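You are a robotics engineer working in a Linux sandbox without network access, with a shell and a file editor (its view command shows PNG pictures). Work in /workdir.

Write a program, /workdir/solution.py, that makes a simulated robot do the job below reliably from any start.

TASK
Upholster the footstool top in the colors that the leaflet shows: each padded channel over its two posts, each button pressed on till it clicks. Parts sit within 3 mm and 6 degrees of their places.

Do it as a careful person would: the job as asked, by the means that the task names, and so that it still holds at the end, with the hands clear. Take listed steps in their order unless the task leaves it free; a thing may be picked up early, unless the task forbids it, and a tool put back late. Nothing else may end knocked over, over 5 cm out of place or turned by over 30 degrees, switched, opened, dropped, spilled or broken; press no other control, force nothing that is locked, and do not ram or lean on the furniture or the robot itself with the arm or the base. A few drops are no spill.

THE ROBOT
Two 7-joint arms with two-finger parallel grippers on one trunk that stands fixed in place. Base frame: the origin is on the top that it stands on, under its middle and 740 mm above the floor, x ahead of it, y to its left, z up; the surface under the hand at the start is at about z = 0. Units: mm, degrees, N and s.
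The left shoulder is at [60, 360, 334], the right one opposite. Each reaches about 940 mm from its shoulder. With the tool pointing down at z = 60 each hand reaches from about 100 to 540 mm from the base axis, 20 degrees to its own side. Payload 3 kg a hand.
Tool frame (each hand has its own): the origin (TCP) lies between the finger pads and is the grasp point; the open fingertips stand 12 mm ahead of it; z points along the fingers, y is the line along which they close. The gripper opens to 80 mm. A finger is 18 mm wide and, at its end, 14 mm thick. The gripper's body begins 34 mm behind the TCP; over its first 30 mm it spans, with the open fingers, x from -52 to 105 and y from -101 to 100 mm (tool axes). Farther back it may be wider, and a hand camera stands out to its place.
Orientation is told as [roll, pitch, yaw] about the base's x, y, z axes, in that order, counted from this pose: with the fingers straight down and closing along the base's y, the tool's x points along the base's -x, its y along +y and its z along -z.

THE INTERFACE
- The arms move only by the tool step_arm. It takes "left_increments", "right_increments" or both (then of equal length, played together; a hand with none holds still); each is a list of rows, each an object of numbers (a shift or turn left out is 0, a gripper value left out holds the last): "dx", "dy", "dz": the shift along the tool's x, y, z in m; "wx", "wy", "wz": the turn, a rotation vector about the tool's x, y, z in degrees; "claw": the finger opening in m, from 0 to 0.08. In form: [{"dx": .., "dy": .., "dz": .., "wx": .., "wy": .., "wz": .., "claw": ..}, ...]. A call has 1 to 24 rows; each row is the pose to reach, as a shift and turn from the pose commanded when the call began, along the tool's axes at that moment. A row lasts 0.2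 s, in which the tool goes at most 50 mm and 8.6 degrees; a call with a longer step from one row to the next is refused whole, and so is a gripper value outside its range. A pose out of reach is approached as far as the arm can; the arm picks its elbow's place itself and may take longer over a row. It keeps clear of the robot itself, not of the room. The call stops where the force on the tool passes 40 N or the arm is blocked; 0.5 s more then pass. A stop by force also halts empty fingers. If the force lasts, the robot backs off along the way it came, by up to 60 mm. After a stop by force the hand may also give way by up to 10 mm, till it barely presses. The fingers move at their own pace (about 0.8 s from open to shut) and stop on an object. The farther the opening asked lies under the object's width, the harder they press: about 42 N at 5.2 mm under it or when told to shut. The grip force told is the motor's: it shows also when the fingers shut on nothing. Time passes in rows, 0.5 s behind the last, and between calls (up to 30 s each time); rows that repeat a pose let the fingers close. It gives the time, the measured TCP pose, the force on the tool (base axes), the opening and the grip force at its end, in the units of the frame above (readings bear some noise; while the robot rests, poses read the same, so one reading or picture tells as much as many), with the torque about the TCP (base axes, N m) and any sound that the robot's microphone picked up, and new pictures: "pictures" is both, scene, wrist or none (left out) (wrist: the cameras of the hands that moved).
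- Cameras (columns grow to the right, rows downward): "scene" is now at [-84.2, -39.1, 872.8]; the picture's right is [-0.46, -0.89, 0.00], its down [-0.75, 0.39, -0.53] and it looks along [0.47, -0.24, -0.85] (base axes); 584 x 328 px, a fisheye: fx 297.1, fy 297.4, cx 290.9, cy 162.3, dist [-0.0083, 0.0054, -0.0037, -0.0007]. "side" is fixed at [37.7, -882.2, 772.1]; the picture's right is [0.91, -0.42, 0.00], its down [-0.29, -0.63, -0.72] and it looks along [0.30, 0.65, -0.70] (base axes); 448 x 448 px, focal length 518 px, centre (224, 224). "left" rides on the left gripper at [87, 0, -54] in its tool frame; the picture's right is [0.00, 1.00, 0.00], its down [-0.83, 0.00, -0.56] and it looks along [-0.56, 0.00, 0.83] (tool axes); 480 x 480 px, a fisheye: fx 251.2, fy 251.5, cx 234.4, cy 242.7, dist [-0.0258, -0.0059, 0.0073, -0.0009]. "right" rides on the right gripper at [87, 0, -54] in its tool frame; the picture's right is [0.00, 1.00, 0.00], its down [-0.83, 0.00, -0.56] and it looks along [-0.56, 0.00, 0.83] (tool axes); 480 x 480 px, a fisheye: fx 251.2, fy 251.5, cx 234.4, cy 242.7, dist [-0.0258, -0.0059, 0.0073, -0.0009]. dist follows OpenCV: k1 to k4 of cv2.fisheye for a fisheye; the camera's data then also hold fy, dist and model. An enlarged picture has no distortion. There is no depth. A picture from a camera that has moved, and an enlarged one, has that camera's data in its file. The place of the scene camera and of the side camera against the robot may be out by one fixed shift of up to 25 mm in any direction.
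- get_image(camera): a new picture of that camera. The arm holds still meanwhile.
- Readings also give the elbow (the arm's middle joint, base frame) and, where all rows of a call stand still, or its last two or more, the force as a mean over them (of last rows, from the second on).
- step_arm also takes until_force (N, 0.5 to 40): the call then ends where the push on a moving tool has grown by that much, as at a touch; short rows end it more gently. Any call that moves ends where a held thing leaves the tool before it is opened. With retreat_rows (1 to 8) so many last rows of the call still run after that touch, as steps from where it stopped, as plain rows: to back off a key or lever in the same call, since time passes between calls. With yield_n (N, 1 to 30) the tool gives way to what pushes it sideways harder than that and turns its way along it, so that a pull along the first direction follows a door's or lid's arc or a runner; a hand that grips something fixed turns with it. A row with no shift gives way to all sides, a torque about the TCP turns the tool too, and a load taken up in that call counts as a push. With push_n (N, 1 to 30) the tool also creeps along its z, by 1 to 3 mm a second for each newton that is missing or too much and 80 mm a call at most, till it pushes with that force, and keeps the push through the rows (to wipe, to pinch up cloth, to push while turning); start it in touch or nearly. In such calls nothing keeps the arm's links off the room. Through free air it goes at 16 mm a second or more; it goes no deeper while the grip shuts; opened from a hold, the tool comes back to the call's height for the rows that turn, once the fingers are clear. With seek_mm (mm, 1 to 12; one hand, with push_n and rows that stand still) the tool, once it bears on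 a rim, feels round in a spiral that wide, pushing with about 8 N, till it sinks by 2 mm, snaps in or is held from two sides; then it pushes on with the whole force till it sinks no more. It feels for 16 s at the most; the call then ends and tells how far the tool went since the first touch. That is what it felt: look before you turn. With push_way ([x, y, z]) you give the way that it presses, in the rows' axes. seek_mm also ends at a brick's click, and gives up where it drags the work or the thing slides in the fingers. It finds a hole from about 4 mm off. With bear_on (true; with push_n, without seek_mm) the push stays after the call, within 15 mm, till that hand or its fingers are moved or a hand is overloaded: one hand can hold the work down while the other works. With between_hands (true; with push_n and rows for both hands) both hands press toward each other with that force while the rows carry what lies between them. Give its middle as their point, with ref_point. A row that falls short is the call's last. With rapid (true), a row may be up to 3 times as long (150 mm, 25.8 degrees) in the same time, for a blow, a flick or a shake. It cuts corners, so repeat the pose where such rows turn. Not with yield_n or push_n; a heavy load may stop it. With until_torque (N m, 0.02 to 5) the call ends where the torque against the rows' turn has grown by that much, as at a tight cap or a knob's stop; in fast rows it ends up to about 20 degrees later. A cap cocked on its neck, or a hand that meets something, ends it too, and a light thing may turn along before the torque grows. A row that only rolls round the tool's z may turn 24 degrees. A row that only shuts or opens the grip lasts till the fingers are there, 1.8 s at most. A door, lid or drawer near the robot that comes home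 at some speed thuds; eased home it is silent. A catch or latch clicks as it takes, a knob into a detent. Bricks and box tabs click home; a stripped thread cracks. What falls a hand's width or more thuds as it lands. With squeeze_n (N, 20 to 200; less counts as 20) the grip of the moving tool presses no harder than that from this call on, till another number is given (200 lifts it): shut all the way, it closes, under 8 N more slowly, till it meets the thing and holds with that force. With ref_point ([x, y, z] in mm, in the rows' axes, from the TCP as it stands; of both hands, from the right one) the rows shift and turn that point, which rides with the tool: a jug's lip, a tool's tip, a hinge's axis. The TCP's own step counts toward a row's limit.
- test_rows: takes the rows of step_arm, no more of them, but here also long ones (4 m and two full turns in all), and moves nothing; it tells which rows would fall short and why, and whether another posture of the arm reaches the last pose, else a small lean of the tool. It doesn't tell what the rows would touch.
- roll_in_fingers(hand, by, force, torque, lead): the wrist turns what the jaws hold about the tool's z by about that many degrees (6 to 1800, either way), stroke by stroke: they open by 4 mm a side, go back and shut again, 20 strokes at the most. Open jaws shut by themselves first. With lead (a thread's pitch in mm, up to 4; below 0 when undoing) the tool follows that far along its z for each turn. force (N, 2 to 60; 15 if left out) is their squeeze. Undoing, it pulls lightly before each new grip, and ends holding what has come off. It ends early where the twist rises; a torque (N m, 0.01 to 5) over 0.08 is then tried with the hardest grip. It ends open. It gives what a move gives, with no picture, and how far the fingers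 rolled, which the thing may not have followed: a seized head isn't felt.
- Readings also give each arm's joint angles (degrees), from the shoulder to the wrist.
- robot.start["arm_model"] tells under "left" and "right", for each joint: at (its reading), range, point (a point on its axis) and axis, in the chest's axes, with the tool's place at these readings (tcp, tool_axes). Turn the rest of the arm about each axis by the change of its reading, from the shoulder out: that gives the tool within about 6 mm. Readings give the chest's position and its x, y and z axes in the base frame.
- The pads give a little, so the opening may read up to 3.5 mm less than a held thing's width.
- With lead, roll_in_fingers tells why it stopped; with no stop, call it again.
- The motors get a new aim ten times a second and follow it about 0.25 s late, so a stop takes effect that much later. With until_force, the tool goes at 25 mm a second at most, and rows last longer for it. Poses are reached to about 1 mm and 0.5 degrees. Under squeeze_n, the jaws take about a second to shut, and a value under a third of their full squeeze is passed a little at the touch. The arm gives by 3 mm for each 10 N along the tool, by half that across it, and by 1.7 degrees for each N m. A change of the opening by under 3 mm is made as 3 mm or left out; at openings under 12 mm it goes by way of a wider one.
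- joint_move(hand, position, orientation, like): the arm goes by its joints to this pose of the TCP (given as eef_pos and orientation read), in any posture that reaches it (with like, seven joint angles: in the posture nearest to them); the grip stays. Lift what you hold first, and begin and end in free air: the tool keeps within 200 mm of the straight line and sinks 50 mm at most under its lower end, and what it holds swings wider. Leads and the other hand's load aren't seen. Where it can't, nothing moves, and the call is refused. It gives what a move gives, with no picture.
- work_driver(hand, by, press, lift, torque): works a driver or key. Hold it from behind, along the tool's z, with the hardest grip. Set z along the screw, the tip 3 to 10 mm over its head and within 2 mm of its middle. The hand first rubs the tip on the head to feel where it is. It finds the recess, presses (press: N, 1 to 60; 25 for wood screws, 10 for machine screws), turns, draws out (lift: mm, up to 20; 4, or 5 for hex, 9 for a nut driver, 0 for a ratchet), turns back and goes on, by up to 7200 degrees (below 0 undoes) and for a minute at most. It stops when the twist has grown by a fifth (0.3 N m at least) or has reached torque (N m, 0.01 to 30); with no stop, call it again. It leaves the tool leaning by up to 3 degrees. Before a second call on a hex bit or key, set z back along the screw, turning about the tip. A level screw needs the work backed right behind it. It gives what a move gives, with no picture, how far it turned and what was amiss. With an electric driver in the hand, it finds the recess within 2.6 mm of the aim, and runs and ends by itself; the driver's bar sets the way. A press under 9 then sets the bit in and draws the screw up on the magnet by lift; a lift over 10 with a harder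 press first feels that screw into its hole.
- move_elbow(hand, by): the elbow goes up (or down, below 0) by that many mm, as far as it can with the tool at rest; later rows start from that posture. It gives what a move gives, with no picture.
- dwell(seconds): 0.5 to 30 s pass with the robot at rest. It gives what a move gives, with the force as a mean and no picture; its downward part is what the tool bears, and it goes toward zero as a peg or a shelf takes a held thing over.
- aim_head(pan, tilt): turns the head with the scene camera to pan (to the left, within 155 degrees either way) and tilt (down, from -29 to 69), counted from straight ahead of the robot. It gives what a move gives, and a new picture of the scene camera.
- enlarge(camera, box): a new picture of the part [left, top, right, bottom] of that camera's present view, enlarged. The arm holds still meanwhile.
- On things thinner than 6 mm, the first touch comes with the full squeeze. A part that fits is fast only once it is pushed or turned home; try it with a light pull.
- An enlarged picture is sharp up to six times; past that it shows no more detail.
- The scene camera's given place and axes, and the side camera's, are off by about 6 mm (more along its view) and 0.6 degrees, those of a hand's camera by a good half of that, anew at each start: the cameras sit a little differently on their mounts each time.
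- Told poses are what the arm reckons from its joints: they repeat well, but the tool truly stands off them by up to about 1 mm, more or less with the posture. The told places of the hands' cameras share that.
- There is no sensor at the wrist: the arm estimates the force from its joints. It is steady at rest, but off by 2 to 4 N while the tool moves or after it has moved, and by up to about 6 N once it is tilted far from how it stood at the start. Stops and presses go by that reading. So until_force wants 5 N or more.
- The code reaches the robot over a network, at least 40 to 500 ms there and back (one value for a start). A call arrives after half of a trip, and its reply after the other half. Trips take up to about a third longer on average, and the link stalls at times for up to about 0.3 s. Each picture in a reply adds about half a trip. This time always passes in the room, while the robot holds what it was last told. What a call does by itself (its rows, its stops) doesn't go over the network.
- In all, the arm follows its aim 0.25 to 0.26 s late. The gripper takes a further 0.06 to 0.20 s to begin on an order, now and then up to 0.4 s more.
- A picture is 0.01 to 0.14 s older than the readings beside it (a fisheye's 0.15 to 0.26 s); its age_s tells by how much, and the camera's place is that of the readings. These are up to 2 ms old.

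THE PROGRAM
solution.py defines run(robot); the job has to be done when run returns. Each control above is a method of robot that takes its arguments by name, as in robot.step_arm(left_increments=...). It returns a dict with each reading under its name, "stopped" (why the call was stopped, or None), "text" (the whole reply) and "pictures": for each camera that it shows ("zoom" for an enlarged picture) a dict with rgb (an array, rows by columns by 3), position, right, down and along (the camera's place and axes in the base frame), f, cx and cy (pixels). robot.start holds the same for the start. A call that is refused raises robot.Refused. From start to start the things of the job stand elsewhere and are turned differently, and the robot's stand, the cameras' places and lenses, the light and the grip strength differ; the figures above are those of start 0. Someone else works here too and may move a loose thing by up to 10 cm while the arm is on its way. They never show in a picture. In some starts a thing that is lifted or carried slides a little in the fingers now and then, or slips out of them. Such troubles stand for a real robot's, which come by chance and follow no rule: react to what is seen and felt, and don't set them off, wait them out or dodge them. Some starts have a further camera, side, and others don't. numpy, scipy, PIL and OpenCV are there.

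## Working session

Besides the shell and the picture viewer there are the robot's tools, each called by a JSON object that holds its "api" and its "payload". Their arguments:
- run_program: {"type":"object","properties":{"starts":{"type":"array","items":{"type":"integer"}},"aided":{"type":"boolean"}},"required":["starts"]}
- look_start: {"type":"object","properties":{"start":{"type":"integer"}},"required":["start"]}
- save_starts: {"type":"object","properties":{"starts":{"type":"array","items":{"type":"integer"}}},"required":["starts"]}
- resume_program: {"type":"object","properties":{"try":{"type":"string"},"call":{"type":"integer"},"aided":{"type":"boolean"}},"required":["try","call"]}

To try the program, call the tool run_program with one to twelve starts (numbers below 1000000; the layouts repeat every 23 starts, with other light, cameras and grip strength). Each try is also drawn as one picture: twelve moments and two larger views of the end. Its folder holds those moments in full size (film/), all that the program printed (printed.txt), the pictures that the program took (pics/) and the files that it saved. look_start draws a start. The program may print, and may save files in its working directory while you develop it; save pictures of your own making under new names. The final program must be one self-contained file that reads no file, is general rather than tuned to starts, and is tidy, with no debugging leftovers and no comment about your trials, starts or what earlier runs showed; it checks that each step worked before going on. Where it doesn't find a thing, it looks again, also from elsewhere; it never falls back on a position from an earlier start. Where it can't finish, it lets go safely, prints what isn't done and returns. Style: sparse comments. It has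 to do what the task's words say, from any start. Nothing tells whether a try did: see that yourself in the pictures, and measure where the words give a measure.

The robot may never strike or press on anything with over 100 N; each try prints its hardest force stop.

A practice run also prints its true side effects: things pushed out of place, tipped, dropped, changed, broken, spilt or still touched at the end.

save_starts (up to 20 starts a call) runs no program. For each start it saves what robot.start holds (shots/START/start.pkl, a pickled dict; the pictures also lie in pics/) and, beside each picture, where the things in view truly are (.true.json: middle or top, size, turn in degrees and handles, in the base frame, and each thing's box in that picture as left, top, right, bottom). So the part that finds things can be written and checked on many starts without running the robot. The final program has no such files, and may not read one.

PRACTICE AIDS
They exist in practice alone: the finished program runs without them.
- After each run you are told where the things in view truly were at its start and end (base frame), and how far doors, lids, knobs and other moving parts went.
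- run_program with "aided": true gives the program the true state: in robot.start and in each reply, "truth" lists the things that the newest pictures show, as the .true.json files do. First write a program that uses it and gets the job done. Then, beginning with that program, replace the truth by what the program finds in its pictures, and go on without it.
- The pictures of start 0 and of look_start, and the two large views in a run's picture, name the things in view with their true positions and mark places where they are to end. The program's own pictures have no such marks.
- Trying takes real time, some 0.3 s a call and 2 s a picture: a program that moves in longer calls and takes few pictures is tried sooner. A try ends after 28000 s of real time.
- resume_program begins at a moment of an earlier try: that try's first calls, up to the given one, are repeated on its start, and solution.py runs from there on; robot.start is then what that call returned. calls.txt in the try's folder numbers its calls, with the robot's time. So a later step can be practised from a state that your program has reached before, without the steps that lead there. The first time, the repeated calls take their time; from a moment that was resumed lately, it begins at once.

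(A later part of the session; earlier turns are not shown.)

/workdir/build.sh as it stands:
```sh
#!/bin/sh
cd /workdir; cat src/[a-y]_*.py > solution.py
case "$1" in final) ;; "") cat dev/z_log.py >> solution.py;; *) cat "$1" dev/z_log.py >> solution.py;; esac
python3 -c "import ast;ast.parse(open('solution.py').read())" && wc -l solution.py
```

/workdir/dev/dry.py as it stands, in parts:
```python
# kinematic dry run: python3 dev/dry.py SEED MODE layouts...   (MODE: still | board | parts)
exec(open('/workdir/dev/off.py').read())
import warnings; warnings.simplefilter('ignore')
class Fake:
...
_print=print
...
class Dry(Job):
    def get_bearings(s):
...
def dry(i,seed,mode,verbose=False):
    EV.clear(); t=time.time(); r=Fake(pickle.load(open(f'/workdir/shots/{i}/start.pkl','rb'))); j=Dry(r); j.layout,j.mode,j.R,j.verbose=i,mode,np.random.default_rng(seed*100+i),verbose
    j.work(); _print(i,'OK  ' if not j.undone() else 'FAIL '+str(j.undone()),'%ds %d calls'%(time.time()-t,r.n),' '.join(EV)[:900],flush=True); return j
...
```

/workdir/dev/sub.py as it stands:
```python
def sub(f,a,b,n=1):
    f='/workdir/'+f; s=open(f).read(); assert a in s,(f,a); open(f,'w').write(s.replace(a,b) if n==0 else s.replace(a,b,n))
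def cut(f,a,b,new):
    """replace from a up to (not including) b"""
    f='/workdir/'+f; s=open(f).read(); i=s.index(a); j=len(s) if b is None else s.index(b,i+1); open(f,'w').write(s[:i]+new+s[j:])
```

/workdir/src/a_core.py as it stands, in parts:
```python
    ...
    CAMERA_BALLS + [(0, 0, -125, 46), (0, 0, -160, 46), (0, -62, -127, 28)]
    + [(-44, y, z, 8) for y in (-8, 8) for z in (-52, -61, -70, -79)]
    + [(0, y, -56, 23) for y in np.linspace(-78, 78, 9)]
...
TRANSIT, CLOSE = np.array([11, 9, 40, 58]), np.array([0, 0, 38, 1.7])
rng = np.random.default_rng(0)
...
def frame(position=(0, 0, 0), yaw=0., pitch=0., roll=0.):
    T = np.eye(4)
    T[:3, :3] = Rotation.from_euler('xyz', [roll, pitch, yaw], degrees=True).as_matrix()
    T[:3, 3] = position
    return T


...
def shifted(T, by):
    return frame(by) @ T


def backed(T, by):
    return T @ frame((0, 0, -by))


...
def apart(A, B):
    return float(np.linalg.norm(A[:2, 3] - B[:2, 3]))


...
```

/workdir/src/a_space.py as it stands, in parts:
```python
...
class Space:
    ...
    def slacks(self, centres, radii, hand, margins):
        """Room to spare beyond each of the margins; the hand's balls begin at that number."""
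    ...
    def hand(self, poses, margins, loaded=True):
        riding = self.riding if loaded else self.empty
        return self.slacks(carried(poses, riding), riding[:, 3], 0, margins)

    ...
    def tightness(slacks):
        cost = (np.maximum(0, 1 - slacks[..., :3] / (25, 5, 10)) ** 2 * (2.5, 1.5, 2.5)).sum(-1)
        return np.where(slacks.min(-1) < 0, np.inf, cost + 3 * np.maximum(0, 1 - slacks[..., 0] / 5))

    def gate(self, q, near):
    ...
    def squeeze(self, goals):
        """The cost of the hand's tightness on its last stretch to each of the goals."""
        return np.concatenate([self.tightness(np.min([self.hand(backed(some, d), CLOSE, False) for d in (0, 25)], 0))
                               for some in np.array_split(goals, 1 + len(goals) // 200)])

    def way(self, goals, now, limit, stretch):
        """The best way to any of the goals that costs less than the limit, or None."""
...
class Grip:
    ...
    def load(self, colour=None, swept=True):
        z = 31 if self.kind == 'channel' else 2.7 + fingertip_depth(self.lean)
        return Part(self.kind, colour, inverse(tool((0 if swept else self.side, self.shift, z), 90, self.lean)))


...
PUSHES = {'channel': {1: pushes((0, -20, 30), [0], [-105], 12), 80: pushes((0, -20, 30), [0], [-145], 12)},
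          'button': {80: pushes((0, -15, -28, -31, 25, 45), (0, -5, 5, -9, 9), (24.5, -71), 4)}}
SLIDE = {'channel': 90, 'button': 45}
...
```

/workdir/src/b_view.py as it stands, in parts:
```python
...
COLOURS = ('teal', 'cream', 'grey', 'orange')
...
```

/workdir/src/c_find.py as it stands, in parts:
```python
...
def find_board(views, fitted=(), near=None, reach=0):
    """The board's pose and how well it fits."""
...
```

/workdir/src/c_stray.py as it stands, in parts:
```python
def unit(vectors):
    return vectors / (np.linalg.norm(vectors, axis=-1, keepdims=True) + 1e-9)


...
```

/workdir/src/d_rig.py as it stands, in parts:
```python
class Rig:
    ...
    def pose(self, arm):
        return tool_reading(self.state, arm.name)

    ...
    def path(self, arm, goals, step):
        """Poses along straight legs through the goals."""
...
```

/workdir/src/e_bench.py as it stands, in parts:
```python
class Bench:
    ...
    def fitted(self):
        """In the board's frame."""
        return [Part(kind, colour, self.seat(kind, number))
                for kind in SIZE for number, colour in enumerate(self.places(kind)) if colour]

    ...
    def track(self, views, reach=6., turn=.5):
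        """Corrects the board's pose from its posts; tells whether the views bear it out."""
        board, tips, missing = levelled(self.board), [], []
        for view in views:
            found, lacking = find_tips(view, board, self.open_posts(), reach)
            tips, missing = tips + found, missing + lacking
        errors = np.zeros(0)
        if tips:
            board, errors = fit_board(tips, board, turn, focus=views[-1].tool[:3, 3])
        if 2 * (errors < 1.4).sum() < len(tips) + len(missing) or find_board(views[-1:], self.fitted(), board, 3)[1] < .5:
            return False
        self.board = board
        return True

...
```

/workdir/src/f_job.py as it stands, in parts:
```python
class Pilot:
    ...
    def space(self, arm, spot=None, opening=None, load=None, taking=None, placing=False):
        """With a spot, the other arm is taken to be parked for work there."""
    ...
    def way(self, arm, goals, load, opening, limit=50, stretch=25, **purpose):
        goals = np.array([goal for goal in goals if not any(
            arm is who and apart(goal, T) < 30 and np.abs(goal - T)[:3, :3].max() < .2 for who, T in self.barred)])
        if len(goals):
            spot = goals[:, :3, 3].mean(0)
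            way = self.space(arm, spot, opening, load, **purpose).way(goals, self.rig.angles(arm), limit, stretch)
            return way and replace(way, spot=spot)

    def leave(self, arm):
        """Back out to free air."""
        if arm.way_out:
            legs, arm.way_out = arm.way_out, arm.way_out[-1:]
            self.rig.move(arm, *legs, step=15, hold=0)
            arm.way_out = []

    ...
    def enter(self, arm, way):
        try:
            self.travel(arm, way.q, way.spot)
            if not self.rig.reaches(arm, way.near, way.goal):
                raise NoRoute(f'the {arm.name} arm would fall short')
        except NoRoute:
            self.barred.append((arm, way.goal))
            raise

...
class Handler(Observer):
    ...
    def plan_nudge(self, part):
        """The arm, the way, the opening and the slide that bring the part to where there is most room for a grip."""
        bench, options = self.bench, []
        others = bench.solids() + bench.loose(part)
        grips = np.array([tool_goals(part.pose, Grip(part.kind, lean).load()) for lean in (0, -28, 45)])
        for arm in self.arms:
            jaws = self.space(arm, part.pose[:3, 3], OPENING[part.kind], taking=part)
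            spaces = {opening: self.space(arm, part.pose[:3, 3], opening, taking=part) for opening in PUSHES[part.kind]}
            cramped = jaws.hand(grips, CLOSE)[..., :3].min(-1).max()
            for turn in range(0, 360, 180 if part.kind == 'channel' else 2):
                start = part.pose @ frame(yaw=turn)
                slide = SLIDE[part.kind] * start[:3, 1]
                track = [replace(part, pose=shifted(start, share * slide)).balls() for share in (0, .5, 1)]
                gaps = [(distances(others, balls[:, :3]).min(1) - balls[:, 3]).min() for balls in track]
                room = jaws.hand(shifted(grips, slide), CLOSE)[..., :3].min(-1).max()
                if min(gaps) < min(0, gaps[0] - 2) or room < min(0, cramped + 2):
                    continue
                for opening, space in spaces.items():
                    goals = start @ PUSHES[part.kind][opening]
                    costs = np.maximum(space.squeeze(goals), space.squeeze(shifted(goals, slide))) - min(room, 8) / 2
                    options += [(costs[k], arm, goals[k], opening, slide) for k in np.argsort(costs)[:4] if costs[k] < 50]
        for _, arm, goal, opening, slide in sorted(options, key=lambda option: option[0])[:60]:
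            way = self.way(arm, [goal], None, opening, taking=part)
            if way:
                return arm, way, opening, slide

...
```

```bash
cd /workdir; export OMP_NUM_THREADS=1 OPENBLAS_NUM_THREADS=1; cat > /tmp/t.py <<'E'
import sys; sys.path.insert(0,'/workdir/dev')
from sub import sub,cut
sub('src/e_bench.py','''        if 2 * (errors < 1.4).sum() < len(tips) + len(missing) or find_board(views[-1:], self.fitted(), board, 3)[1] < .5:
            return False
''','''        agreeing = (errors < 1.4).sum()
        if 2 * agreeing < len(tips) + len(missing):
            return False
        if find_board(views[-1:], self.fitted(), board, 3)[1] < .5 - .08 * min(agreeing, 3):
            return False
''')
sub('src/f_job.py','''        goals = np.array([goal for goal in goals if not any(
            arm is who and apart(goal, T) < 30 and np.abs(goal - T)[:3, :3].max() < .2 for who, T in self.barred)])
''','''        goals = np.array([goal for goal in goals if not any(
            arm is who and apart(goal, T) < radius and np.abs(goal - T)[:3, :3].max() < .2
            for who, T, radius in self.barred)])
''')
sub('src/f_job.py','''    def leave(self, arm):''','''    def bar(self, arm, goal):
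        """Rules the pose out; if one near it has failed before, its surroundings too."""
        again = any(arm is who and apart(goal, T) < 30 for who, T, _ in self.barred)
        self.barred.append((arm, goal, 30 if again else 2))

    def leave(self, arm):''')
sub('src/f_job.py','self.barred.append((arm, way.goal))','self.bar(arm, way.goal)',0)
sub('src/a_space.py','''        cost = (np.maximum(0, 1 - slacks[..., :3] / (25, 5, 10)) ** 2 * (2.5, 1.5, 2.5)).sum(-1)
        return np.where(slacks.min(-1) < 0, np.inf, cost + 3 * np.maximum(0, 1 - slacks[..., 0] / 5))
''','''        tight, very = (np.maximum(0, 1 - slacks[..., :3] / room) for room in ((25, 5, 10), (5, 1, 2)))
        return np.where(slacks.min(-1) < 0, np.inf, tight ** 2 @ (2.5, 1.5, 2.5) + very @ (3, 0, 2))
''')
sub('src/a_space.py','(0, -5, 5, -9, 9), (24.5, -71), 4)}}','(0, -5, 5, -9, 9, -11.5), (24.5, -71), 2.5)}}')
sub('src/f_job.py','''                    goals = start @ PUSHES[part.kind][opening]
                    costs = np.maximum(space.squeeze(goals), space.squeeze(shifted(goals, slide))) - min(room, 8) / 2
''','''                    goals, off_centre = start @ PUSHES[part.kind][opening], PUSHES[part.kind][opening][:, 0, 3]
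                    costs = np.maximum(space.squeeze(goals), space.squeeze(shifted(goals, slide)))
                    costs += (off_centre / 10) ** 2 - min(room, 8) / 2
''')
E
python3 /tmp/t.py; cat > dev/w3.py <<'E'
__name__='x'; exec(open('/workdir/dev/dry.py').read())
r=Fake(pickle.load(open('/workdir/shots/0/start.pkl','rb'))); j=Dry(r); j.layout,j.mode,j.R,j.verbose=0,'still',None,True
j.get_bearings(); b=j.bench; b.channels=list(COLOURS); b.buttons=['x']*5+[None]*3; b.parts=b.parts[9:]; part=p=b.parts[0]
for xy in eval(sys.argv[1]):
  p.pose=frame((*xy,0),rng.uniform(0,90)); t=time.time(); r=j.plan_nudge(p)
  if r:
    G=r[1].goal; sp=j.space(r[0],p.pose[:3,3],80,taking=p)
    _print(xy,r[0].name,F(G),'cost %.1f'%r[1].cost,r[3].round(),'shift %.1f'%np.cross(unit(r[3]),G[:3,3]-p.pose[:3,3])[2],sp.hand(np.array([backed(G,25),G]),CLOSE).round(1).tolist(),'%.0fs'%(time.time()-t))
  else: _print(xy,None)
E
python3 dev/w3.py "[(170.9,-335.3),(169,-335),(168,-335.5)]" > /tmp/a.txt & python3 dev/w3.py "[(168.6,-335),(167,-334),(169.5,-333)]"; wait; cat /tmp/a.txt
```

```text
(168.6, -335) left (187.2 -353.3 17.4 y-154.7 t31.0) cost 7.0 [ 19. -41.   0.] shift 9.0 [[4.0, 18.0, 14.4, 23.2], [1.3, 10.2, 2.3, 1.8]] 17s
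(167, -334) left (187.7 -351.5 17.4 y-155.4 t31.0) cost 7.6 [ 19. -41.   0.] shift 11.5 [[3.7, 16.3, 15.2, 23.2], [0.0, 8.5, 2.9, 1.8]] 16s
(169.5, -333) left (188.5 -350.9 17.3 y-153.5 t28.0) cost 9.9 [ 20. -40.   0.] shift 9.0 [[8.5, 16.6, 11.4, 24.9], [0.3, 8.9, 0.4, 2.8]] 15s
(170.9, -335.3) left (185.9 -355.3 17.4 y-154.7 t31.0) cost 7.2 [ 19. -41.   0.] shift 5.0 [[5.3, 19.9, 12.9, 23.2], [3.2, 11.4, 0.8, 1.8]] 15s
(169, -335) left (187.4 -353.5 17.4 y-155.4 t31.0) cost 7.1 [ 19. -41.   0.] shift 9.0 [[4.9, 18.1, 14.7, 23.2], [0.9, 10.3, 2.5, 1.8]] 16s
(168, -335.5) left (186.3 -354.1 17.4 y-155.5 t31.0) cost 7.5 [ 19. -41.   0.] shift 9.0 [[5.5, 18.6, 13.6, 23.2], [1.7, 10.6, 1.4, 1.8]] 17s
```

```bash
cd /workdir; export OMP_NUM_THREADS=1 OPENBLAS_NUM_THREADS=1; sed -i 's/+ \[(-44, y, z, 8) for y/+ [(-45, y, z, 8) for y/' src/a_core.py; grep -n "(-45, y" src/a_core.py; timeout 400 python3 dev/dry.py 1 still 0 8 10 6 14 22 > /tmp/a.txt 2>&1 &  timeout 400 python3 dev/dry.py 1 still 11 5 13 15 7 3 17 > /tmp/b.txt 2>&1; wait; cat /tmp/a.txt /tmp/b.txt; ./build.sh
```

```text
45:    + [(-45, y, z, 8) for y in (-8, 8) for z in (-52, -61, -70, -79)]
0 OK   33s 260 calls nudge(169,-335) rb(186,-372)-20/-4/22:2.3
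8 OK   30s 276 calls down
10 OK   43s 289 calls lc(383,-223)30/60/0:0.5 rb(187,316)-28/0/0:2.0 down down
6 OK   35s 304 calls lc(82,195)40/45/0:1.8 down rb(4,84)-28/0/0:1.5 down lb(-53,226)40/0/0:1.4 down rb(226,340)0/0/0:4.5
14 OK   27s 240 calls lb(334,277)0/-4/-12:4.2 rb(6,213)-20/0/0:1.8
22 OK   20s 285 calls down lb(68,52)40/0/0:1.5 down
11 OK   25s 244 calls lc(234,55)30/60/0:1.0 lb(370,261)0/0/-12:2.8
5 OK   23s 279 calls rb(135,263)-28/-4/22:1.6 down rb(44,-239)50/4/-12:2.6 down
13 OK   19s 251 calls lb(314,336)0/0/22:6.0
15 OK   20s 248 calls lb(125,267)50/4/-22:2.8 down
7 OK   17s 251 calls rb(-59,54)50/0/12:1.9 down
3 OK   19s 262 calls rb(0,213)40/0/0:1.3 down
17 OK   20s 252 calls rb(-8,81)-28/0/0:1.5 down
2398 solution.py
```

{"api": "run_program", "payload": {"starts": [230,215,235,243,237], "aided": true}}

```text
start 230: the program ran to its end; ended at 717 s after 451 calls; force stops 0; side effects: none; picture: runs/036_start230/film.png
truly, at the start (base frame, mm): footstool board middle [299.0, -185.0, 25.0], turned -2.0 degrees; padded channel middle [296.0, 76.0, 16.0], turned -79.0 degrees; padded channel middle [556.0, 184.0, 16.0], turned -60.0 degrees; padded channel middle [316.0, -472.0, 16.0], turned -108.0 degrees; padded channel middle [335.0, -364.0, 16.0], turned -87.0 degrees; covered button middle [243.0, 172.0, 7.0], turned -81.0 degrees; covered button middle [132.0, 184.0, 7.0], turned -68.0 degrees; covered button middle [206.0, -8.0, 7.0], turned 95.0 degrees; covered button middle [419.0, -12.0, 7.0], turned -166.0 degrees; covered button middle [287.0, -575.0, 7.0], turned 114.0 degrees; covered button middle [169.0, -335.0, 7.0], turned 79.0 degrees; covered button middle [474.0, -587.0, 7.0], turned 21.0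 degrees; covered button middle [460.0, -437.0, 7.0], turned 103.0 degrees; leaflet middle [562.0, -173.0, 133.0], turned -89.0 degrees; wiring chart middle [811.0, -150.0, 195.0], turned 90.0 degrees
truly, at the end (base frame, mm): footstool board middle [299.0, -185.0, 25.0], turned -2.0 degrees; padded channel middle [214.0, -183.0, 30.0], turned 179.0 degrees; padded channel middle [269.0, -184.0, 30.0], turned 178.0 degrees; padded channel middle [326.0, -186.0, 30.0], turned -2.0 degrees; padded channel middle [383.0, -188.0, 30.0], turned -1.0 degrees; covered button middle [213.0, -225.0, 50.0], turned -164.0 degrees; covered button middle [215.0, -141.0, 50.0], turned 148.0 degrees; covered button middle [269.0, -227.0, 50.0], turned 90.0 degrees; covered button middle [271.0, -143.0, 50.0], turned 175.0 degrees; covered button middle [325.0, -229.0, 50.0], turned -146.0 degrees; covered button middle [328.0, -145.0, 50.0], turned 87.0 degrees; covered button middle [384.0, -146.0, 50.0], turned 80.0 degrees; covered button middle [382.0, -230.0, 50.0], turned 135.0 degrees
#447 The footstool top is upholstered.
views 89 cpu 97 MB 346

start 215: the program ran to its end; ended at 985 s after 580 calls; force stops 0; side effects: none; picture: runs/036_start215/film.png
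truly, at the start (base frame, mm): footstool board middle [254.0, -208.0, 25.0], turned -130.0 degrees; padded channel middle [99.0, -74.0, 16.0], turned 128.0 degrees; padded channel middle [147.0, 135.0, 16.0], turned -46.0 degrees; padded channel middle [462.0, -420.0, 16.0], turned -119.0 degrees; padded channel middle [440.0, -249.0, 16.0], turned -45.0 degrees; covered button middle [260.0, 307.0, 7.0], turned -58.0 degrees; covered button middle [23.0, 183.0, 7.0], turned -179.0 degrees; covered button middle [96.0, 179.0, 7.0], turned -92.0 degrees; covered button middle [373.0, -67.0, 7.0], turned 134.0 degrees; covered button middle [561.0, -283.0, 7.0], turned -52.0 degrees; covered button middle [642.0, -222.0, 7.0], turned -115.0 degrees; covered button middle [656.0, -412.0, 7.0], turned -104.0 degrees; covered button middle [678.0, -350.0, 7.0], turned -15.0 degrees; leaflet middle [490.0, 33.0, 133.0], turned -42.0 degrees; wiring chart middle [644.0, 220.0, 195.0], turned 135.0 degrees
truly, at the end (base frame, mm): footstool board middle [230.0, -170.0, 25.0], turned -131.0 degrees; padded channel middle [287.0, -105.0, 30.0], turned 49.0 degrees; padded channel middle [249.0, -148.0, 30.0], turned -131.0 degrees; padded channel middle [211.0, -191.0, 30.0], turned -130.0 degrees; padded channel middle [176.0, -234.0, 30.0], turned -131.0 degrees; covered button middle [318.0, -133.0, 50.0], turned -95.0 degrees; covered button middle [254.0, -78.0, 50.0], turned 22.0 degrees; covered button middle [281.0, -176.0, 50.0], turned 130.0 degrees; covered button middle [217.0, -121.0, 50.0], turned 117.0 degrees; covered button middle [180.0, -163.0, 50.0], turned 37.0 degrees; covered button middle [244.0, -218.0, 50.0], turned 123.0 degrees; covered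 button middle [207.0, -261.0, 50.0], turned -154.0 degrees; covered button middle [143.0, -206.0, 50.0], turned -141.0 degrees
#161 the orange channel slipped out of the fingers
#575 The footstool top is upholstered.
views 110 cpu 126 MB 369

start 235: the program ran to its end; ended at 703 s after 456 calls; force stops 0; side effects: none; picture: runs/036_start235/film.png
truly, at the start (base frame, mm): footstool board middle [336.0, -151.0, 25.0], turned -90.0 degrees; padded channel middle [520.0, 241.0, 16.0], turned 153.0 degrees; padded channel middle [265.0, 66.0, 16.0], turned -117.0 degrees; padded channel middle [281.0, -551.0, 16.0], turned -117.0 degrees; padded channel middle [358.0, -338.0, 16.0], turned -83.0 degrees; covered button middle [357.0, 186.0, 7.0], turned -146.0 degrees; covered button middle [416.0, 268.0, 7.0], turned -63.0 degrees; covered button middle [135.0, 263.0, 7.0], turned 32.0 degrees; covered button middle [181.0, -163.0, 7.0], turned 17.0 degrees; covered button middle [567.0, -474.0, 7.0], turned 88.0 degrees; covered button middle [478.0, -437.0, 7.0], turned -31.0 degrees; covered button middle [275.0, -416.0, 7.0], turned 10.0 degrees; covered button middle [44.0, -239.0, 7.0], turned 91.0 degrees; leaflet middle [576.0, -136.0, 133.0], turned -90.0 degrees; wiring chart middle [811.0, -150.0, 195.0], turned 90.0 degrees
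truly, at the end (base frame, mm): footstool board middle [336.0, -151.0, 25.0], turned -90.0 degrees; padded channel middle [335.0, -64.0, 30.0], turned 90.0 degrees; padded channel middle [334.0, -121.0, 30.0], turned -90.0 degrees; padded channel middle [334.0, -178.0, 30.0], turned -90.0 degrees; padded channel middle [335.0, -234.0, 30.0], turned -90.0 degrees; covered button middle [377.0, -65.0, 50.0], turned -172.0 degrees; covered button middle [293.0, -65.0, 50.0], turned -110.0 degrees; covered button middle [377.0, -122.0, 50.0], turned 142.0 degrees; covered button middle [293.0, -122.0, 50.0], turned 29.0 degrees; covered button middle [377.0, -178.0, 50.0], turned 130.0 degrees; covered button middle [293.0, -178.0, 50.0], turned 37.0 degrees; covered button middle [377.0, -235.0, 50.0], turned -97.0 degrees; covered button middle [293.0, -235.0, 50.0], turned 82.0 degrees
#455 The footstool top is upholstered.
views 93 cpu 91 MB 353

start 243: the program ran to its end; ended at 696 s after 432 calls; force stops 0; side effects: none; picture: runs/036_start243/film.png
truly, at the start (base frame, mm): footstool board middle [325.0, -80.0, 25.0], turned -47.0 degrees; padded channel middle [198.0, 47.0, 16.0], turned -46.0 degrees; padded channel middle [151.0, 111.0, 16.0], turned -43.0 degrees; padded channel middle [481.0, -359.0, 16.0], turned -33.0 degrees; padded channel middle [455.0, -219.0, 16.0], turned -49.0 degrees; covered button middle [314.0, 336.0, 7.0], turned -8.0 degrees; covered button middle [39.0, 133.0, 7.0], turned -114.0 degrees; covered button middle [62.0, 202.0, 7.0], turned -69.0 degrees; covered button middle [134.0, -211.0, 7.0], turned -167.0 degrees; covered button middle [600.0, -372.0, 7.0], turned 175.0 degrees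; covered button middle [621.0, -76.0, 7.0], turned -144.0 degrees; covered button middle [585.0, -193.0, 7.0], turned -93.0 degrees; covered button middle [235.0, -248.0, 7.0], turned -51.0 degrees; leaflet middle [458.0, 119.0, 133.0], turned -50.0 degrees; wiring chart middle [680.0, 256.0, 195.0], turned 135.0 degrees
truly, at the end (base frame, mm): footstool board middle [325.0, -80.0, 25.0], turned -47.0 degrees; padded channel middle [265.0, -18.0, 30.0], turned -47.0 degrees; padded channel middle [305.0, -58.0, 30.0], turned -46.0 degrees; padded channel middle [343.0, -100.0, 30.0], turned -46.0 degrees; padded channel middle [383.0, -141.0, 30.0], turned -47.0 degrees; covered button middle [296.0, 11.0, 50.0], turned -45.0 degrees; covered button middle [235.0, -47.0, 50.0], turned -177.0 degrees; covered button middle [274.0, -88.0, 50.0], turned 36.0 degrees; covered button middle [335.0, -30.0, 50.0], turned -156.0 degrees; covered button middle [313.0, -129.0, 50.0], turned -172.0 degrees; covered button middle [374.0, -71.0, 50.0], turned -77.0 degrees; covered button middle [413.0, -112.0, 50.0], turned -97.0 degrees; covered button middle [352.0, -170.0, 50.0], turned -35.0 degrees
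#429 The footstool top is upholstered.
views 87 cpu 91 MB 348

start 237: the program ran to its end; ended at 690 s after 447 calls; force stops 1, the hardest at 40 N; side effects: none; picture: runs/036_start237/film.png
truly, at the start (base frame, mm): footstool board middle [361.0, -72.0, 25.0], turned -45.0 degrees; padded channel middle [214.0, 53.0, 16.0], turned -37.0 degrees; padded channel middle [106.0, 107.0, 16.0], turned -50.0 degrees; padded channel middle [496.0, -339.0, 16.0], turned -30.0 degrees; padded channel middle [500.0, -193.0, 16.0], turned -42.0 degrees; covered button middle [110.0, -53.0, 7.0], turned -17.0 degrees; covered button middle [110.0, -172.0, 7.0], turned -95.0 degrees; covered button middle [208.0, 247.0, 7.0], turned -63.0 degrees; covered button middle [-59.0, 54.0, 7.0], turned 129.0 degrees; covered button middle [254.0, -271.0, 7.0], turned 68.0 degrees; covered button middle [334.0, -261.0, 7.0], turned 108.0 degrees; covered button middle [580.0, -221.0, 7.0], turned 3.0 degrees; covered button middle [612.0, -403.0, 7.0], turned 109.0 degrees; leaflet middle [484.0, 128.0, 133.0], turned -46.0 degrees; wiring chart middle [680.0, 256.0, 195.0], turned 135.0 degrees
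truly, at the end (base frame, mm): footstool board middle [362.0, -73.0, 25.0], turned -45.0 degrees; padded channel middle [301.0, -11.0, 30.0], turned -45.0 degrees; padded channel middle [341.0, -52.0, 30.0], turned -46.0 degrees; padded channel middle [380.0, -92.0, 30.0], turned -45.0 degrees; padded channel middle [420.0, -133.0, 30.0], turned -46.0 degrees; covered button middle [271.0, -42.0, 50.0], turned -25.0 degrees; covered button middle [331.0, 17.0, 50.0], turned -64.0 degrees; covered button middle [311.0, -82.0, 50.0], turned -93.0 degrees; covered button middle [371.0, -23.0, 50.0], turned 146.0 degrees; covered button middle [350.0, -122.0, 50.0], turned 84.0 degrees; covered button middle [410.0, -63.0, 50.0], turned 122.0 degrees; covered button middle [390.0, -162.0, 50.0], turned -6.0 degrees; covered button middle [450.0, -103.0, 50.0], turned 144.0 degrees
#84 the cream channel slipped out of the fingers
#447 The footstool top is upholstered.
views 98 cpu 140 MB 358
```

```bash
cd /workdir; grep -n "calibrate\|get_bearings\|PRINT\|  ! " runs/036_start215/trace.txt | head -8 | cut -c1-170; grep "track ->" runs/036_start215/trace.txt | sed -n '1p;$p'; rm -rf src_bak4; cp -r src src_bak4; ./build.sh final
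```

```text
10:  28   36.9  calibrate -> (-0.4 -0.9 -4.0 y-0.4 t0.2)(230.0 -167.3 -0.0 y-129.7 t0.0)
16:  49   85.5  calibrate -> (2.7 2.2 5.7 y0.2 t0.5)(229.7 -167.6 0.0 y-130.5 t0.0)
18:  52   98.8 get_bearings -> [(425.1 -38.7 0.0 y-41.5 t0.0) (561.3 115.4 0.0 y-44.7 t0.0) (229.7 -167.6 0.0 y-130.5 t0.0)]{'channel': ['teal', 'cream', 'grey', 'orange'
58:  96  168.3       ! step_arm stopped in row 9 (right hand): the force on the tool changed by as muc None [247.7, -145.5, 70.6] [0.0, 0.0, -1.0]
59:  97  170.5       ! step_arm stopped in row 8 (right hand): the force on the tool changed by as muc None [247.9, -145.3, 58.0] [-1.0, -1.0, 2.0]
82: 122  210.9       ! step_arm stopped in row 13 (right hand): the force on the tool changed by as mu None [212.0, -189.5, 58.0] [0.0, 1.0, -1.0]
99: 141  243.1      ! step_arm stopped in row 10 (right hand): the force on the tool changed by as mu None [390.0, -300.4, 31.0] [-1.0, 1.0, -0.0]
112: 161  281.7 PRINT the orange channel slipped out of the fingers
  67  122.3   track -> True(229.9 -166.9 -0.0 y-130.4 t0.0)
 563  961.3   track -> True(231.3 -169.7 -0.0 y-131.4 t0.0)
2269 solution.py
```

{"api": "run_program", "payload": {"starts": [307,309,310,299,305]}}

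```text
start 307: the program ran to its end; ended at 835 s after 490 calls; force stops 0; side effects: none; picture: runs/037_start307/film.png
truly, at the start (base frame, mm): footstool board middle [254.0, -208.0, 25.0], turned -130.0 degrees; padded channel middle [99.0, -74.0, 16.0], turned 128.0 degrees; padded channel middle [147.0, 135.0, 16.0], turned -46.0 degrees; padded channel middle [462.0, -420.0, 16.0], turned -119.0 degrees; padded channel middle [440.0, -249.0, 16.0], turned -45.0 degrees; covered button middle [260.0, 307.0, 7.0], turned -58.0 degrees; covered button middle [23.0, 183.0, 7.0], turned -179.0 degrees; covered button middle [96.0, 179.0, 7.0], turned -92.0 degrees; covered button middle [373.0, -67.0, 7.0], turned 134.0 degrees; covered button middle [561.0, -283.0, 7.0], turned -52.0 degrees; covered button middle [642.0, -222.0, 7.0], turned -115.0 degrees; covered button middle [656.0, -412.0, 7.0], turned -104.0 degrees; covered button middle [678.0, -350.0, 7.0], turned -15.0 degrees; leaflet middle [490.0, 33.0, 133.0], turned -42.0 degrees; wiring chart middle [644.0, 220.0, 195.0], turned 135.0 degrees
truly, at the end (base frame, mm): footstool board middle [254.0, -208.0, 25.0], turned -130.0 degrees; padded channel middle [309.0, -142.0, 30.0], turned 51.0 degrees; padded channel middle [273.0, -185.0, 30.0], turned 50.0 degrees; padded channel middle [236.0, -228.0, 30.0], turned -129.0 degrees; padded channel middle [201.0, -273.0, 30.0], turned -129.0 degrees; covered button middle [341.0, -169.0, 50.0], turned -130.0 degrees; covered button middle [276.0, -115.0, 50.0], turned 14.0 degrees; covered button middle [240.0, -159.0, 50.0], turned -146.0 degrees; covered button middle [305.0, -212.0, 50.0], turned 120.0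 degrees; covered button middle [204.0, -202.0, 50.0], turned -133.0 degrees; covered button middle [269.0, -256.0, 50.0], turned -2.0 degrees; covered button middle [233.0, -299.0, 50.0], turned -120.0 degrees; covered button middle [168.0, -246.0, 50.0], turned 179.0 degrees
The footstool top is upholstered.

start 309: the program ran to its end; ended at 812 s after 503 calls; force stops 0; side effects: none; picture: runs/037_start309/film.png
truly, at the start (base frame, mm): footstool board middle [221.0, -160.0, 25.0], turned -133.0 degrees; padded channel middle [207.0, 52.0, 16.0], turned -48.0 degrees; padded channel middle [133.0, 136.0, 16.0], turned -41.0 degrees; padded channel middle [577.0, -349.0, 16.0], turned 51.0 degrees; padded channel middle [383.0, -223.0, 16.0], turned -46.0 degrees; covered button middle [187.0, 316.0, 7.0], turned 91.0 degrees; covered button middle [49.0, 203.0, 7.0], turned -127.0 degrees; covered button middle [290.0, 253.0, 7.0], turned 121.0 degrees; covered button middle [320.0, 21.0, 7.0], turned 151.0 degrees; covered button middle [436.0, -86.0, 7.0], turned 164.0 degrees; covered button middle [675.0, -206.0, 7.0], turned -81.0 degrees; covered button middle [746.0, -274.0, 7.0], turned 93.0 degrees; covered button middle [390.0, -487.0, 7.0], turned 61.0 degrees; leaflet middle [510.0, 86.0, 133.0], turned -45.0 degrees; wiring chart middle [680.0, 256.0, 195.0], turned 135.0 degrees
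truly, at the end (base frame, mm): footstool board middle [221.0, -160.0, 25.0], turned -133.0 degrees; padded channel middle [278.0, -95.0, 30.0], turned -133.0 degrees; padded channel middle [241.0, -138.0, 30.0], turned 47.0 degrees; padded channel middle [202.0, -179.0, 30.0], turned -133.0 degrees; padded channel middle [164.0, -221.0, 30.0], turned 48.0 degrees; covered button middle [309.0, -125.0, 50.0], turned 120.0 degrees; covered button middle [248.0, -68.0, 50.0], turned -12.0 degrees; covered button middle [271.0, -166.0, 50.0], turned -32.0 degrees; covered button middle [209.0, -109.0, 50.0], turned 134.0 degrees; covered button middle [171.0, -151.0, 50.0], turned 137.0 degrees; covered button middle [232.0, -208.0, 50.0], turned 112.0 degrees; covered button middle [132.0, -192.0, 50.0], turned 75.0 degrees; covered button middle [194.0, -249.0, 50.0], turned 28.0 degrees
The footstool top is upholstered.

start 310: the program ran to its end; ended at 799 s after 497 calls; force stops 0; side effects: none; picture: runs/037_start310/film.png
truly, at the start (base frame, mm): footstool board middle [236.0, -164.0, 25.0], turned 46.0 degrees; padded channel middle [234.0, 55.0, 16.0], turned -49.0 degrees; padded channel middle [168.0, 102.0, 16.0], turned -44.0 degrees; padded channel middle [530.0, -243.0, 16.0], turned -53.0 degrees; padded channel middle [393.0, -218.0, 16.0], turned -42.0 degrees; covered button middle [10.0, 203.0, 7.0], turned 162.0 degrees; covered button middle [76.0, -83.0, 7.0], turned -21.0 degrees; covered button middle [370.0, 261.0, 7.0], turned -68.0 degrees; covered button middle [102.0, 179.0, 7.0], turned -106.0 degrees; covered button middle [526.0, -352.0, 7.0], turned -69.0 degrees; covered button middle [596.0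, -282.0, 7.0], turned 169.0 degrees; covered button middle [651.0, -309.0, 7.0], turned 97.0 degrees; covered button middle [601.0, -393.0, 7.0], turned -143.0 degrees; leaflet middle [535.0, 63.0, 133.0], turned -46.0 degrees; wiring chart middle [680.0, 256.0, 195.0], turned 135.0 degrees
truly, at the end (base frame, mm): footstool board middle [238.0, -168.0, 25.0], turned 45.0 degrees; padded channel middle [178.0, -229.0, 30.0], turned 45.0 degrees; padded channel middle [217.0, -189.0, 30.0], turned 45.0 degrees; padded channel middle [258.0, -150.0, 30.0], turned -135.0 degrees; padded channel middle [298.0, -109.0, 30.0], turned 45.0 degrees; covered button middle [148.0, -199.0, 50.0], turned -22.0 degrees; covered button middle [208.0, -259.0, 50.0], turned 12.0 degrees; covered button middle [188.0, -159.0, 50.0], turned -173.0 degrees; covered button middle [248.0, -219.0, 50.0], turned 113.0 degrees; covered button middle [228.0, -119.0, 50.0], turned 162.0 degrees; covered button middle [288.0, -179.0, 50.0], turned -48.0 degrees; covered button middle [268.0, -79.0, 50.0], turned 154.0 degrees; covered button middle [328.0, -139.0, 50.0], turned -90.0 degrees
the teal channel is not where it was
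the grey channel slipped out of the fingers
The footstool top is upholstered.

start 299: the program ran to its end; ended at 1351 s after 769 calls; force stops 0; side effects: none; picture: runs/037_start299/film.png
truly, at the start (base frame, mm): footstool board middle [299.0, -185.0, 25.0], turned -2.0 degrees; padded channel middle [296.0, 76.0, 16.0], turned -79.0 degrees; padded channel middle [556.0, 184.0, 16.0], turned -60.0 degrees; padded channel middle [316.0, -472.0, 16.0], turned -108.0 degrees; padded channel middle [335.0, -364.0, 16.0], turned -87.0 degrees; covered button middle [243.0, 172.0, 7.0], turned -81.0 degrees; covered button middle [132.0, 184.0, 7.0], turned -68.0 degrees; covered button middle [206.0, -8.0, 7.0], turned 95.0 degrees; covered button middle [419.0, -12.0, 7.0], turned -166.0 degrees; covered button middle [287.0, -575.0, 7.0], turned 114.0 degrees; covered button middle [169.0, -335.0, 7.0], turned 79.0 degrees; covered button middle [474.0, -587.0, 7.0], turned 21.0 degrees; covered button middle [460.0, -437.0, 7.0], turned 103.0 degrees; leaflet middle [562.0, -173.0, 133.0], turned -89.0 degrees; wiring chart middle [811.0, -150.0, 195.0], turned 90.0 degrees
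truly, at the end (base frame, mm): footstool board middle [299.0, -185.0, 25.0], turned -2.0 degrees; padded channel middle [214.0, -184.0, 30.0], turned -1.0 degrees; padded channel middle [270.0, -185.0, 30.0], turned -2.0 degrees; padded channel middle [326.0, -187.0, 30.0], turned -1.0 degrees; padded channel middle [384.0, -189.0, 30.0], turned -2.0 degrees; covered button middle [213.0, -226.0, 50.0], turned -141.0 degrees; covered button middle [215.0, -142.0, 50.0], turned 163.0 degrees; covered button middle [271.0, -143.0, 50.0], turned 98.0 degrees; covered button middle [269.0, -227.0, 50.0], turned 171.0 degrees; covered button middle [326.0, -229.0, 50.0], turned -154.0 degrees; covered button middle [328.0, -145.0, 50.0], turned 164.0 degrees; covered button middle [384.0, -146.0, 50.0], turned 101.0 degrees; covered button middle [382.0, -230.0, 50.0], turned 132.0 degrees
the cream channel slipped out of the fingers
the cream channel slipped out of the fingers
the cream channel slipped out of the fingers
the left arm would fall short
no hand gets at the teal button
the left arm would fall short
no hand gets at the teal button
the teal button calls for another approach
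The footstool top is upholstered.

start 305: the program ran to its end; ended at 862 s after 461 calls; force stops 1, the hardest at 40 N; side effects: none; picture: runs/037_start305/film.png
truly, at the start (base frame, mm): footstool board middle [290.0, -4.0, 25.0], turned -44.0 degrees; padded channel middle [164.0, 126.0, 16.0], turned -43.0 degrees; padded channel middle [82.0, 195.0, 16.0], turned -56.0 degrees; padded channel middle [486.0, -202.0, 16.0], turned -24.0 degrees; padded channel middle [404.0, -143.0, 16.0], turned -45.0 degrees; covered button middle [4.0, 84.0, 7.0], turned 57.0 degrees; covered button middle [106.0, -128.0, 7.0], turned -31.0 degrees; covered button middle [-53.0, 226.0, 7.0], turned 144.0 degrees; covered button middle [226.0, 340.0, 7.0], turned 133.0 degrees; covered button middle [562.0, -361.0, 7.0], turned -17.0 degrees; covered button middle [640.0, -14.0, 7.0], turned -86.0 degrees; covered button middle [415.0, -315.0, 7.0], turned -2.0 degrees; covered button middle [607.0, -108.0, 7.0], turned 138.0 degrees; leaflet middle [440.0, 155.0, 133.0], turned -44.0 degrees; wiring chart middle [609.0, 326.0, 195.0], turned 135.0 degrees
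truly, at the end (base frame, mm): footstool board middle [291.0, -4.0, 25.0], turned -45.0 degrees; padded channel middle [228.0, 55.0, 30.0], turned -45.0 degrees; padded channel middle [269.0, 17.0, 30.0], turned 135.0 degrees; padded channel middle [309.0, -24.0, 30.0], turned -44.0 degrees; padded channel middle [350.0, -63.0, 30.0], turned -45.0 degrees; covered button middle [200.0, 25.0, 50.0], turned 61.0 degrees; covered button middle [259.0, 85.0, 50.0], turned 12.0 degrees; covered button middle [299.0, 46.0, 50.0], turned -149.0 degrees; covered button middle [240.0, -14.0, 50.0], turned 94.0 degrees; covered button middle [280.0, -54.0, 50.0], turned 34.0 degrees; covered button middle [339.0, 6.0, 50.0], turned -54.0 degrees; covered button middle [379.0, -34.0, 50.0], turned 39.0 degrees; covered button middle [321.0, -93.0, 50.0], turned 156.0 degrees
The footstool top is upholstered.
```

```bash
cd /workdir && ls runs | tail -12 && md5sum solution.py && wc -l solution.py
```

```text
034_start230
035_start230
036_start215
036_start230
036_start235
036_start237
036_start243
037_start299
037_start305
037_start307
037_start309
037_start310
371e4af825641ef452095b3aeec3b755  solution.py
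2269 solution.py
```

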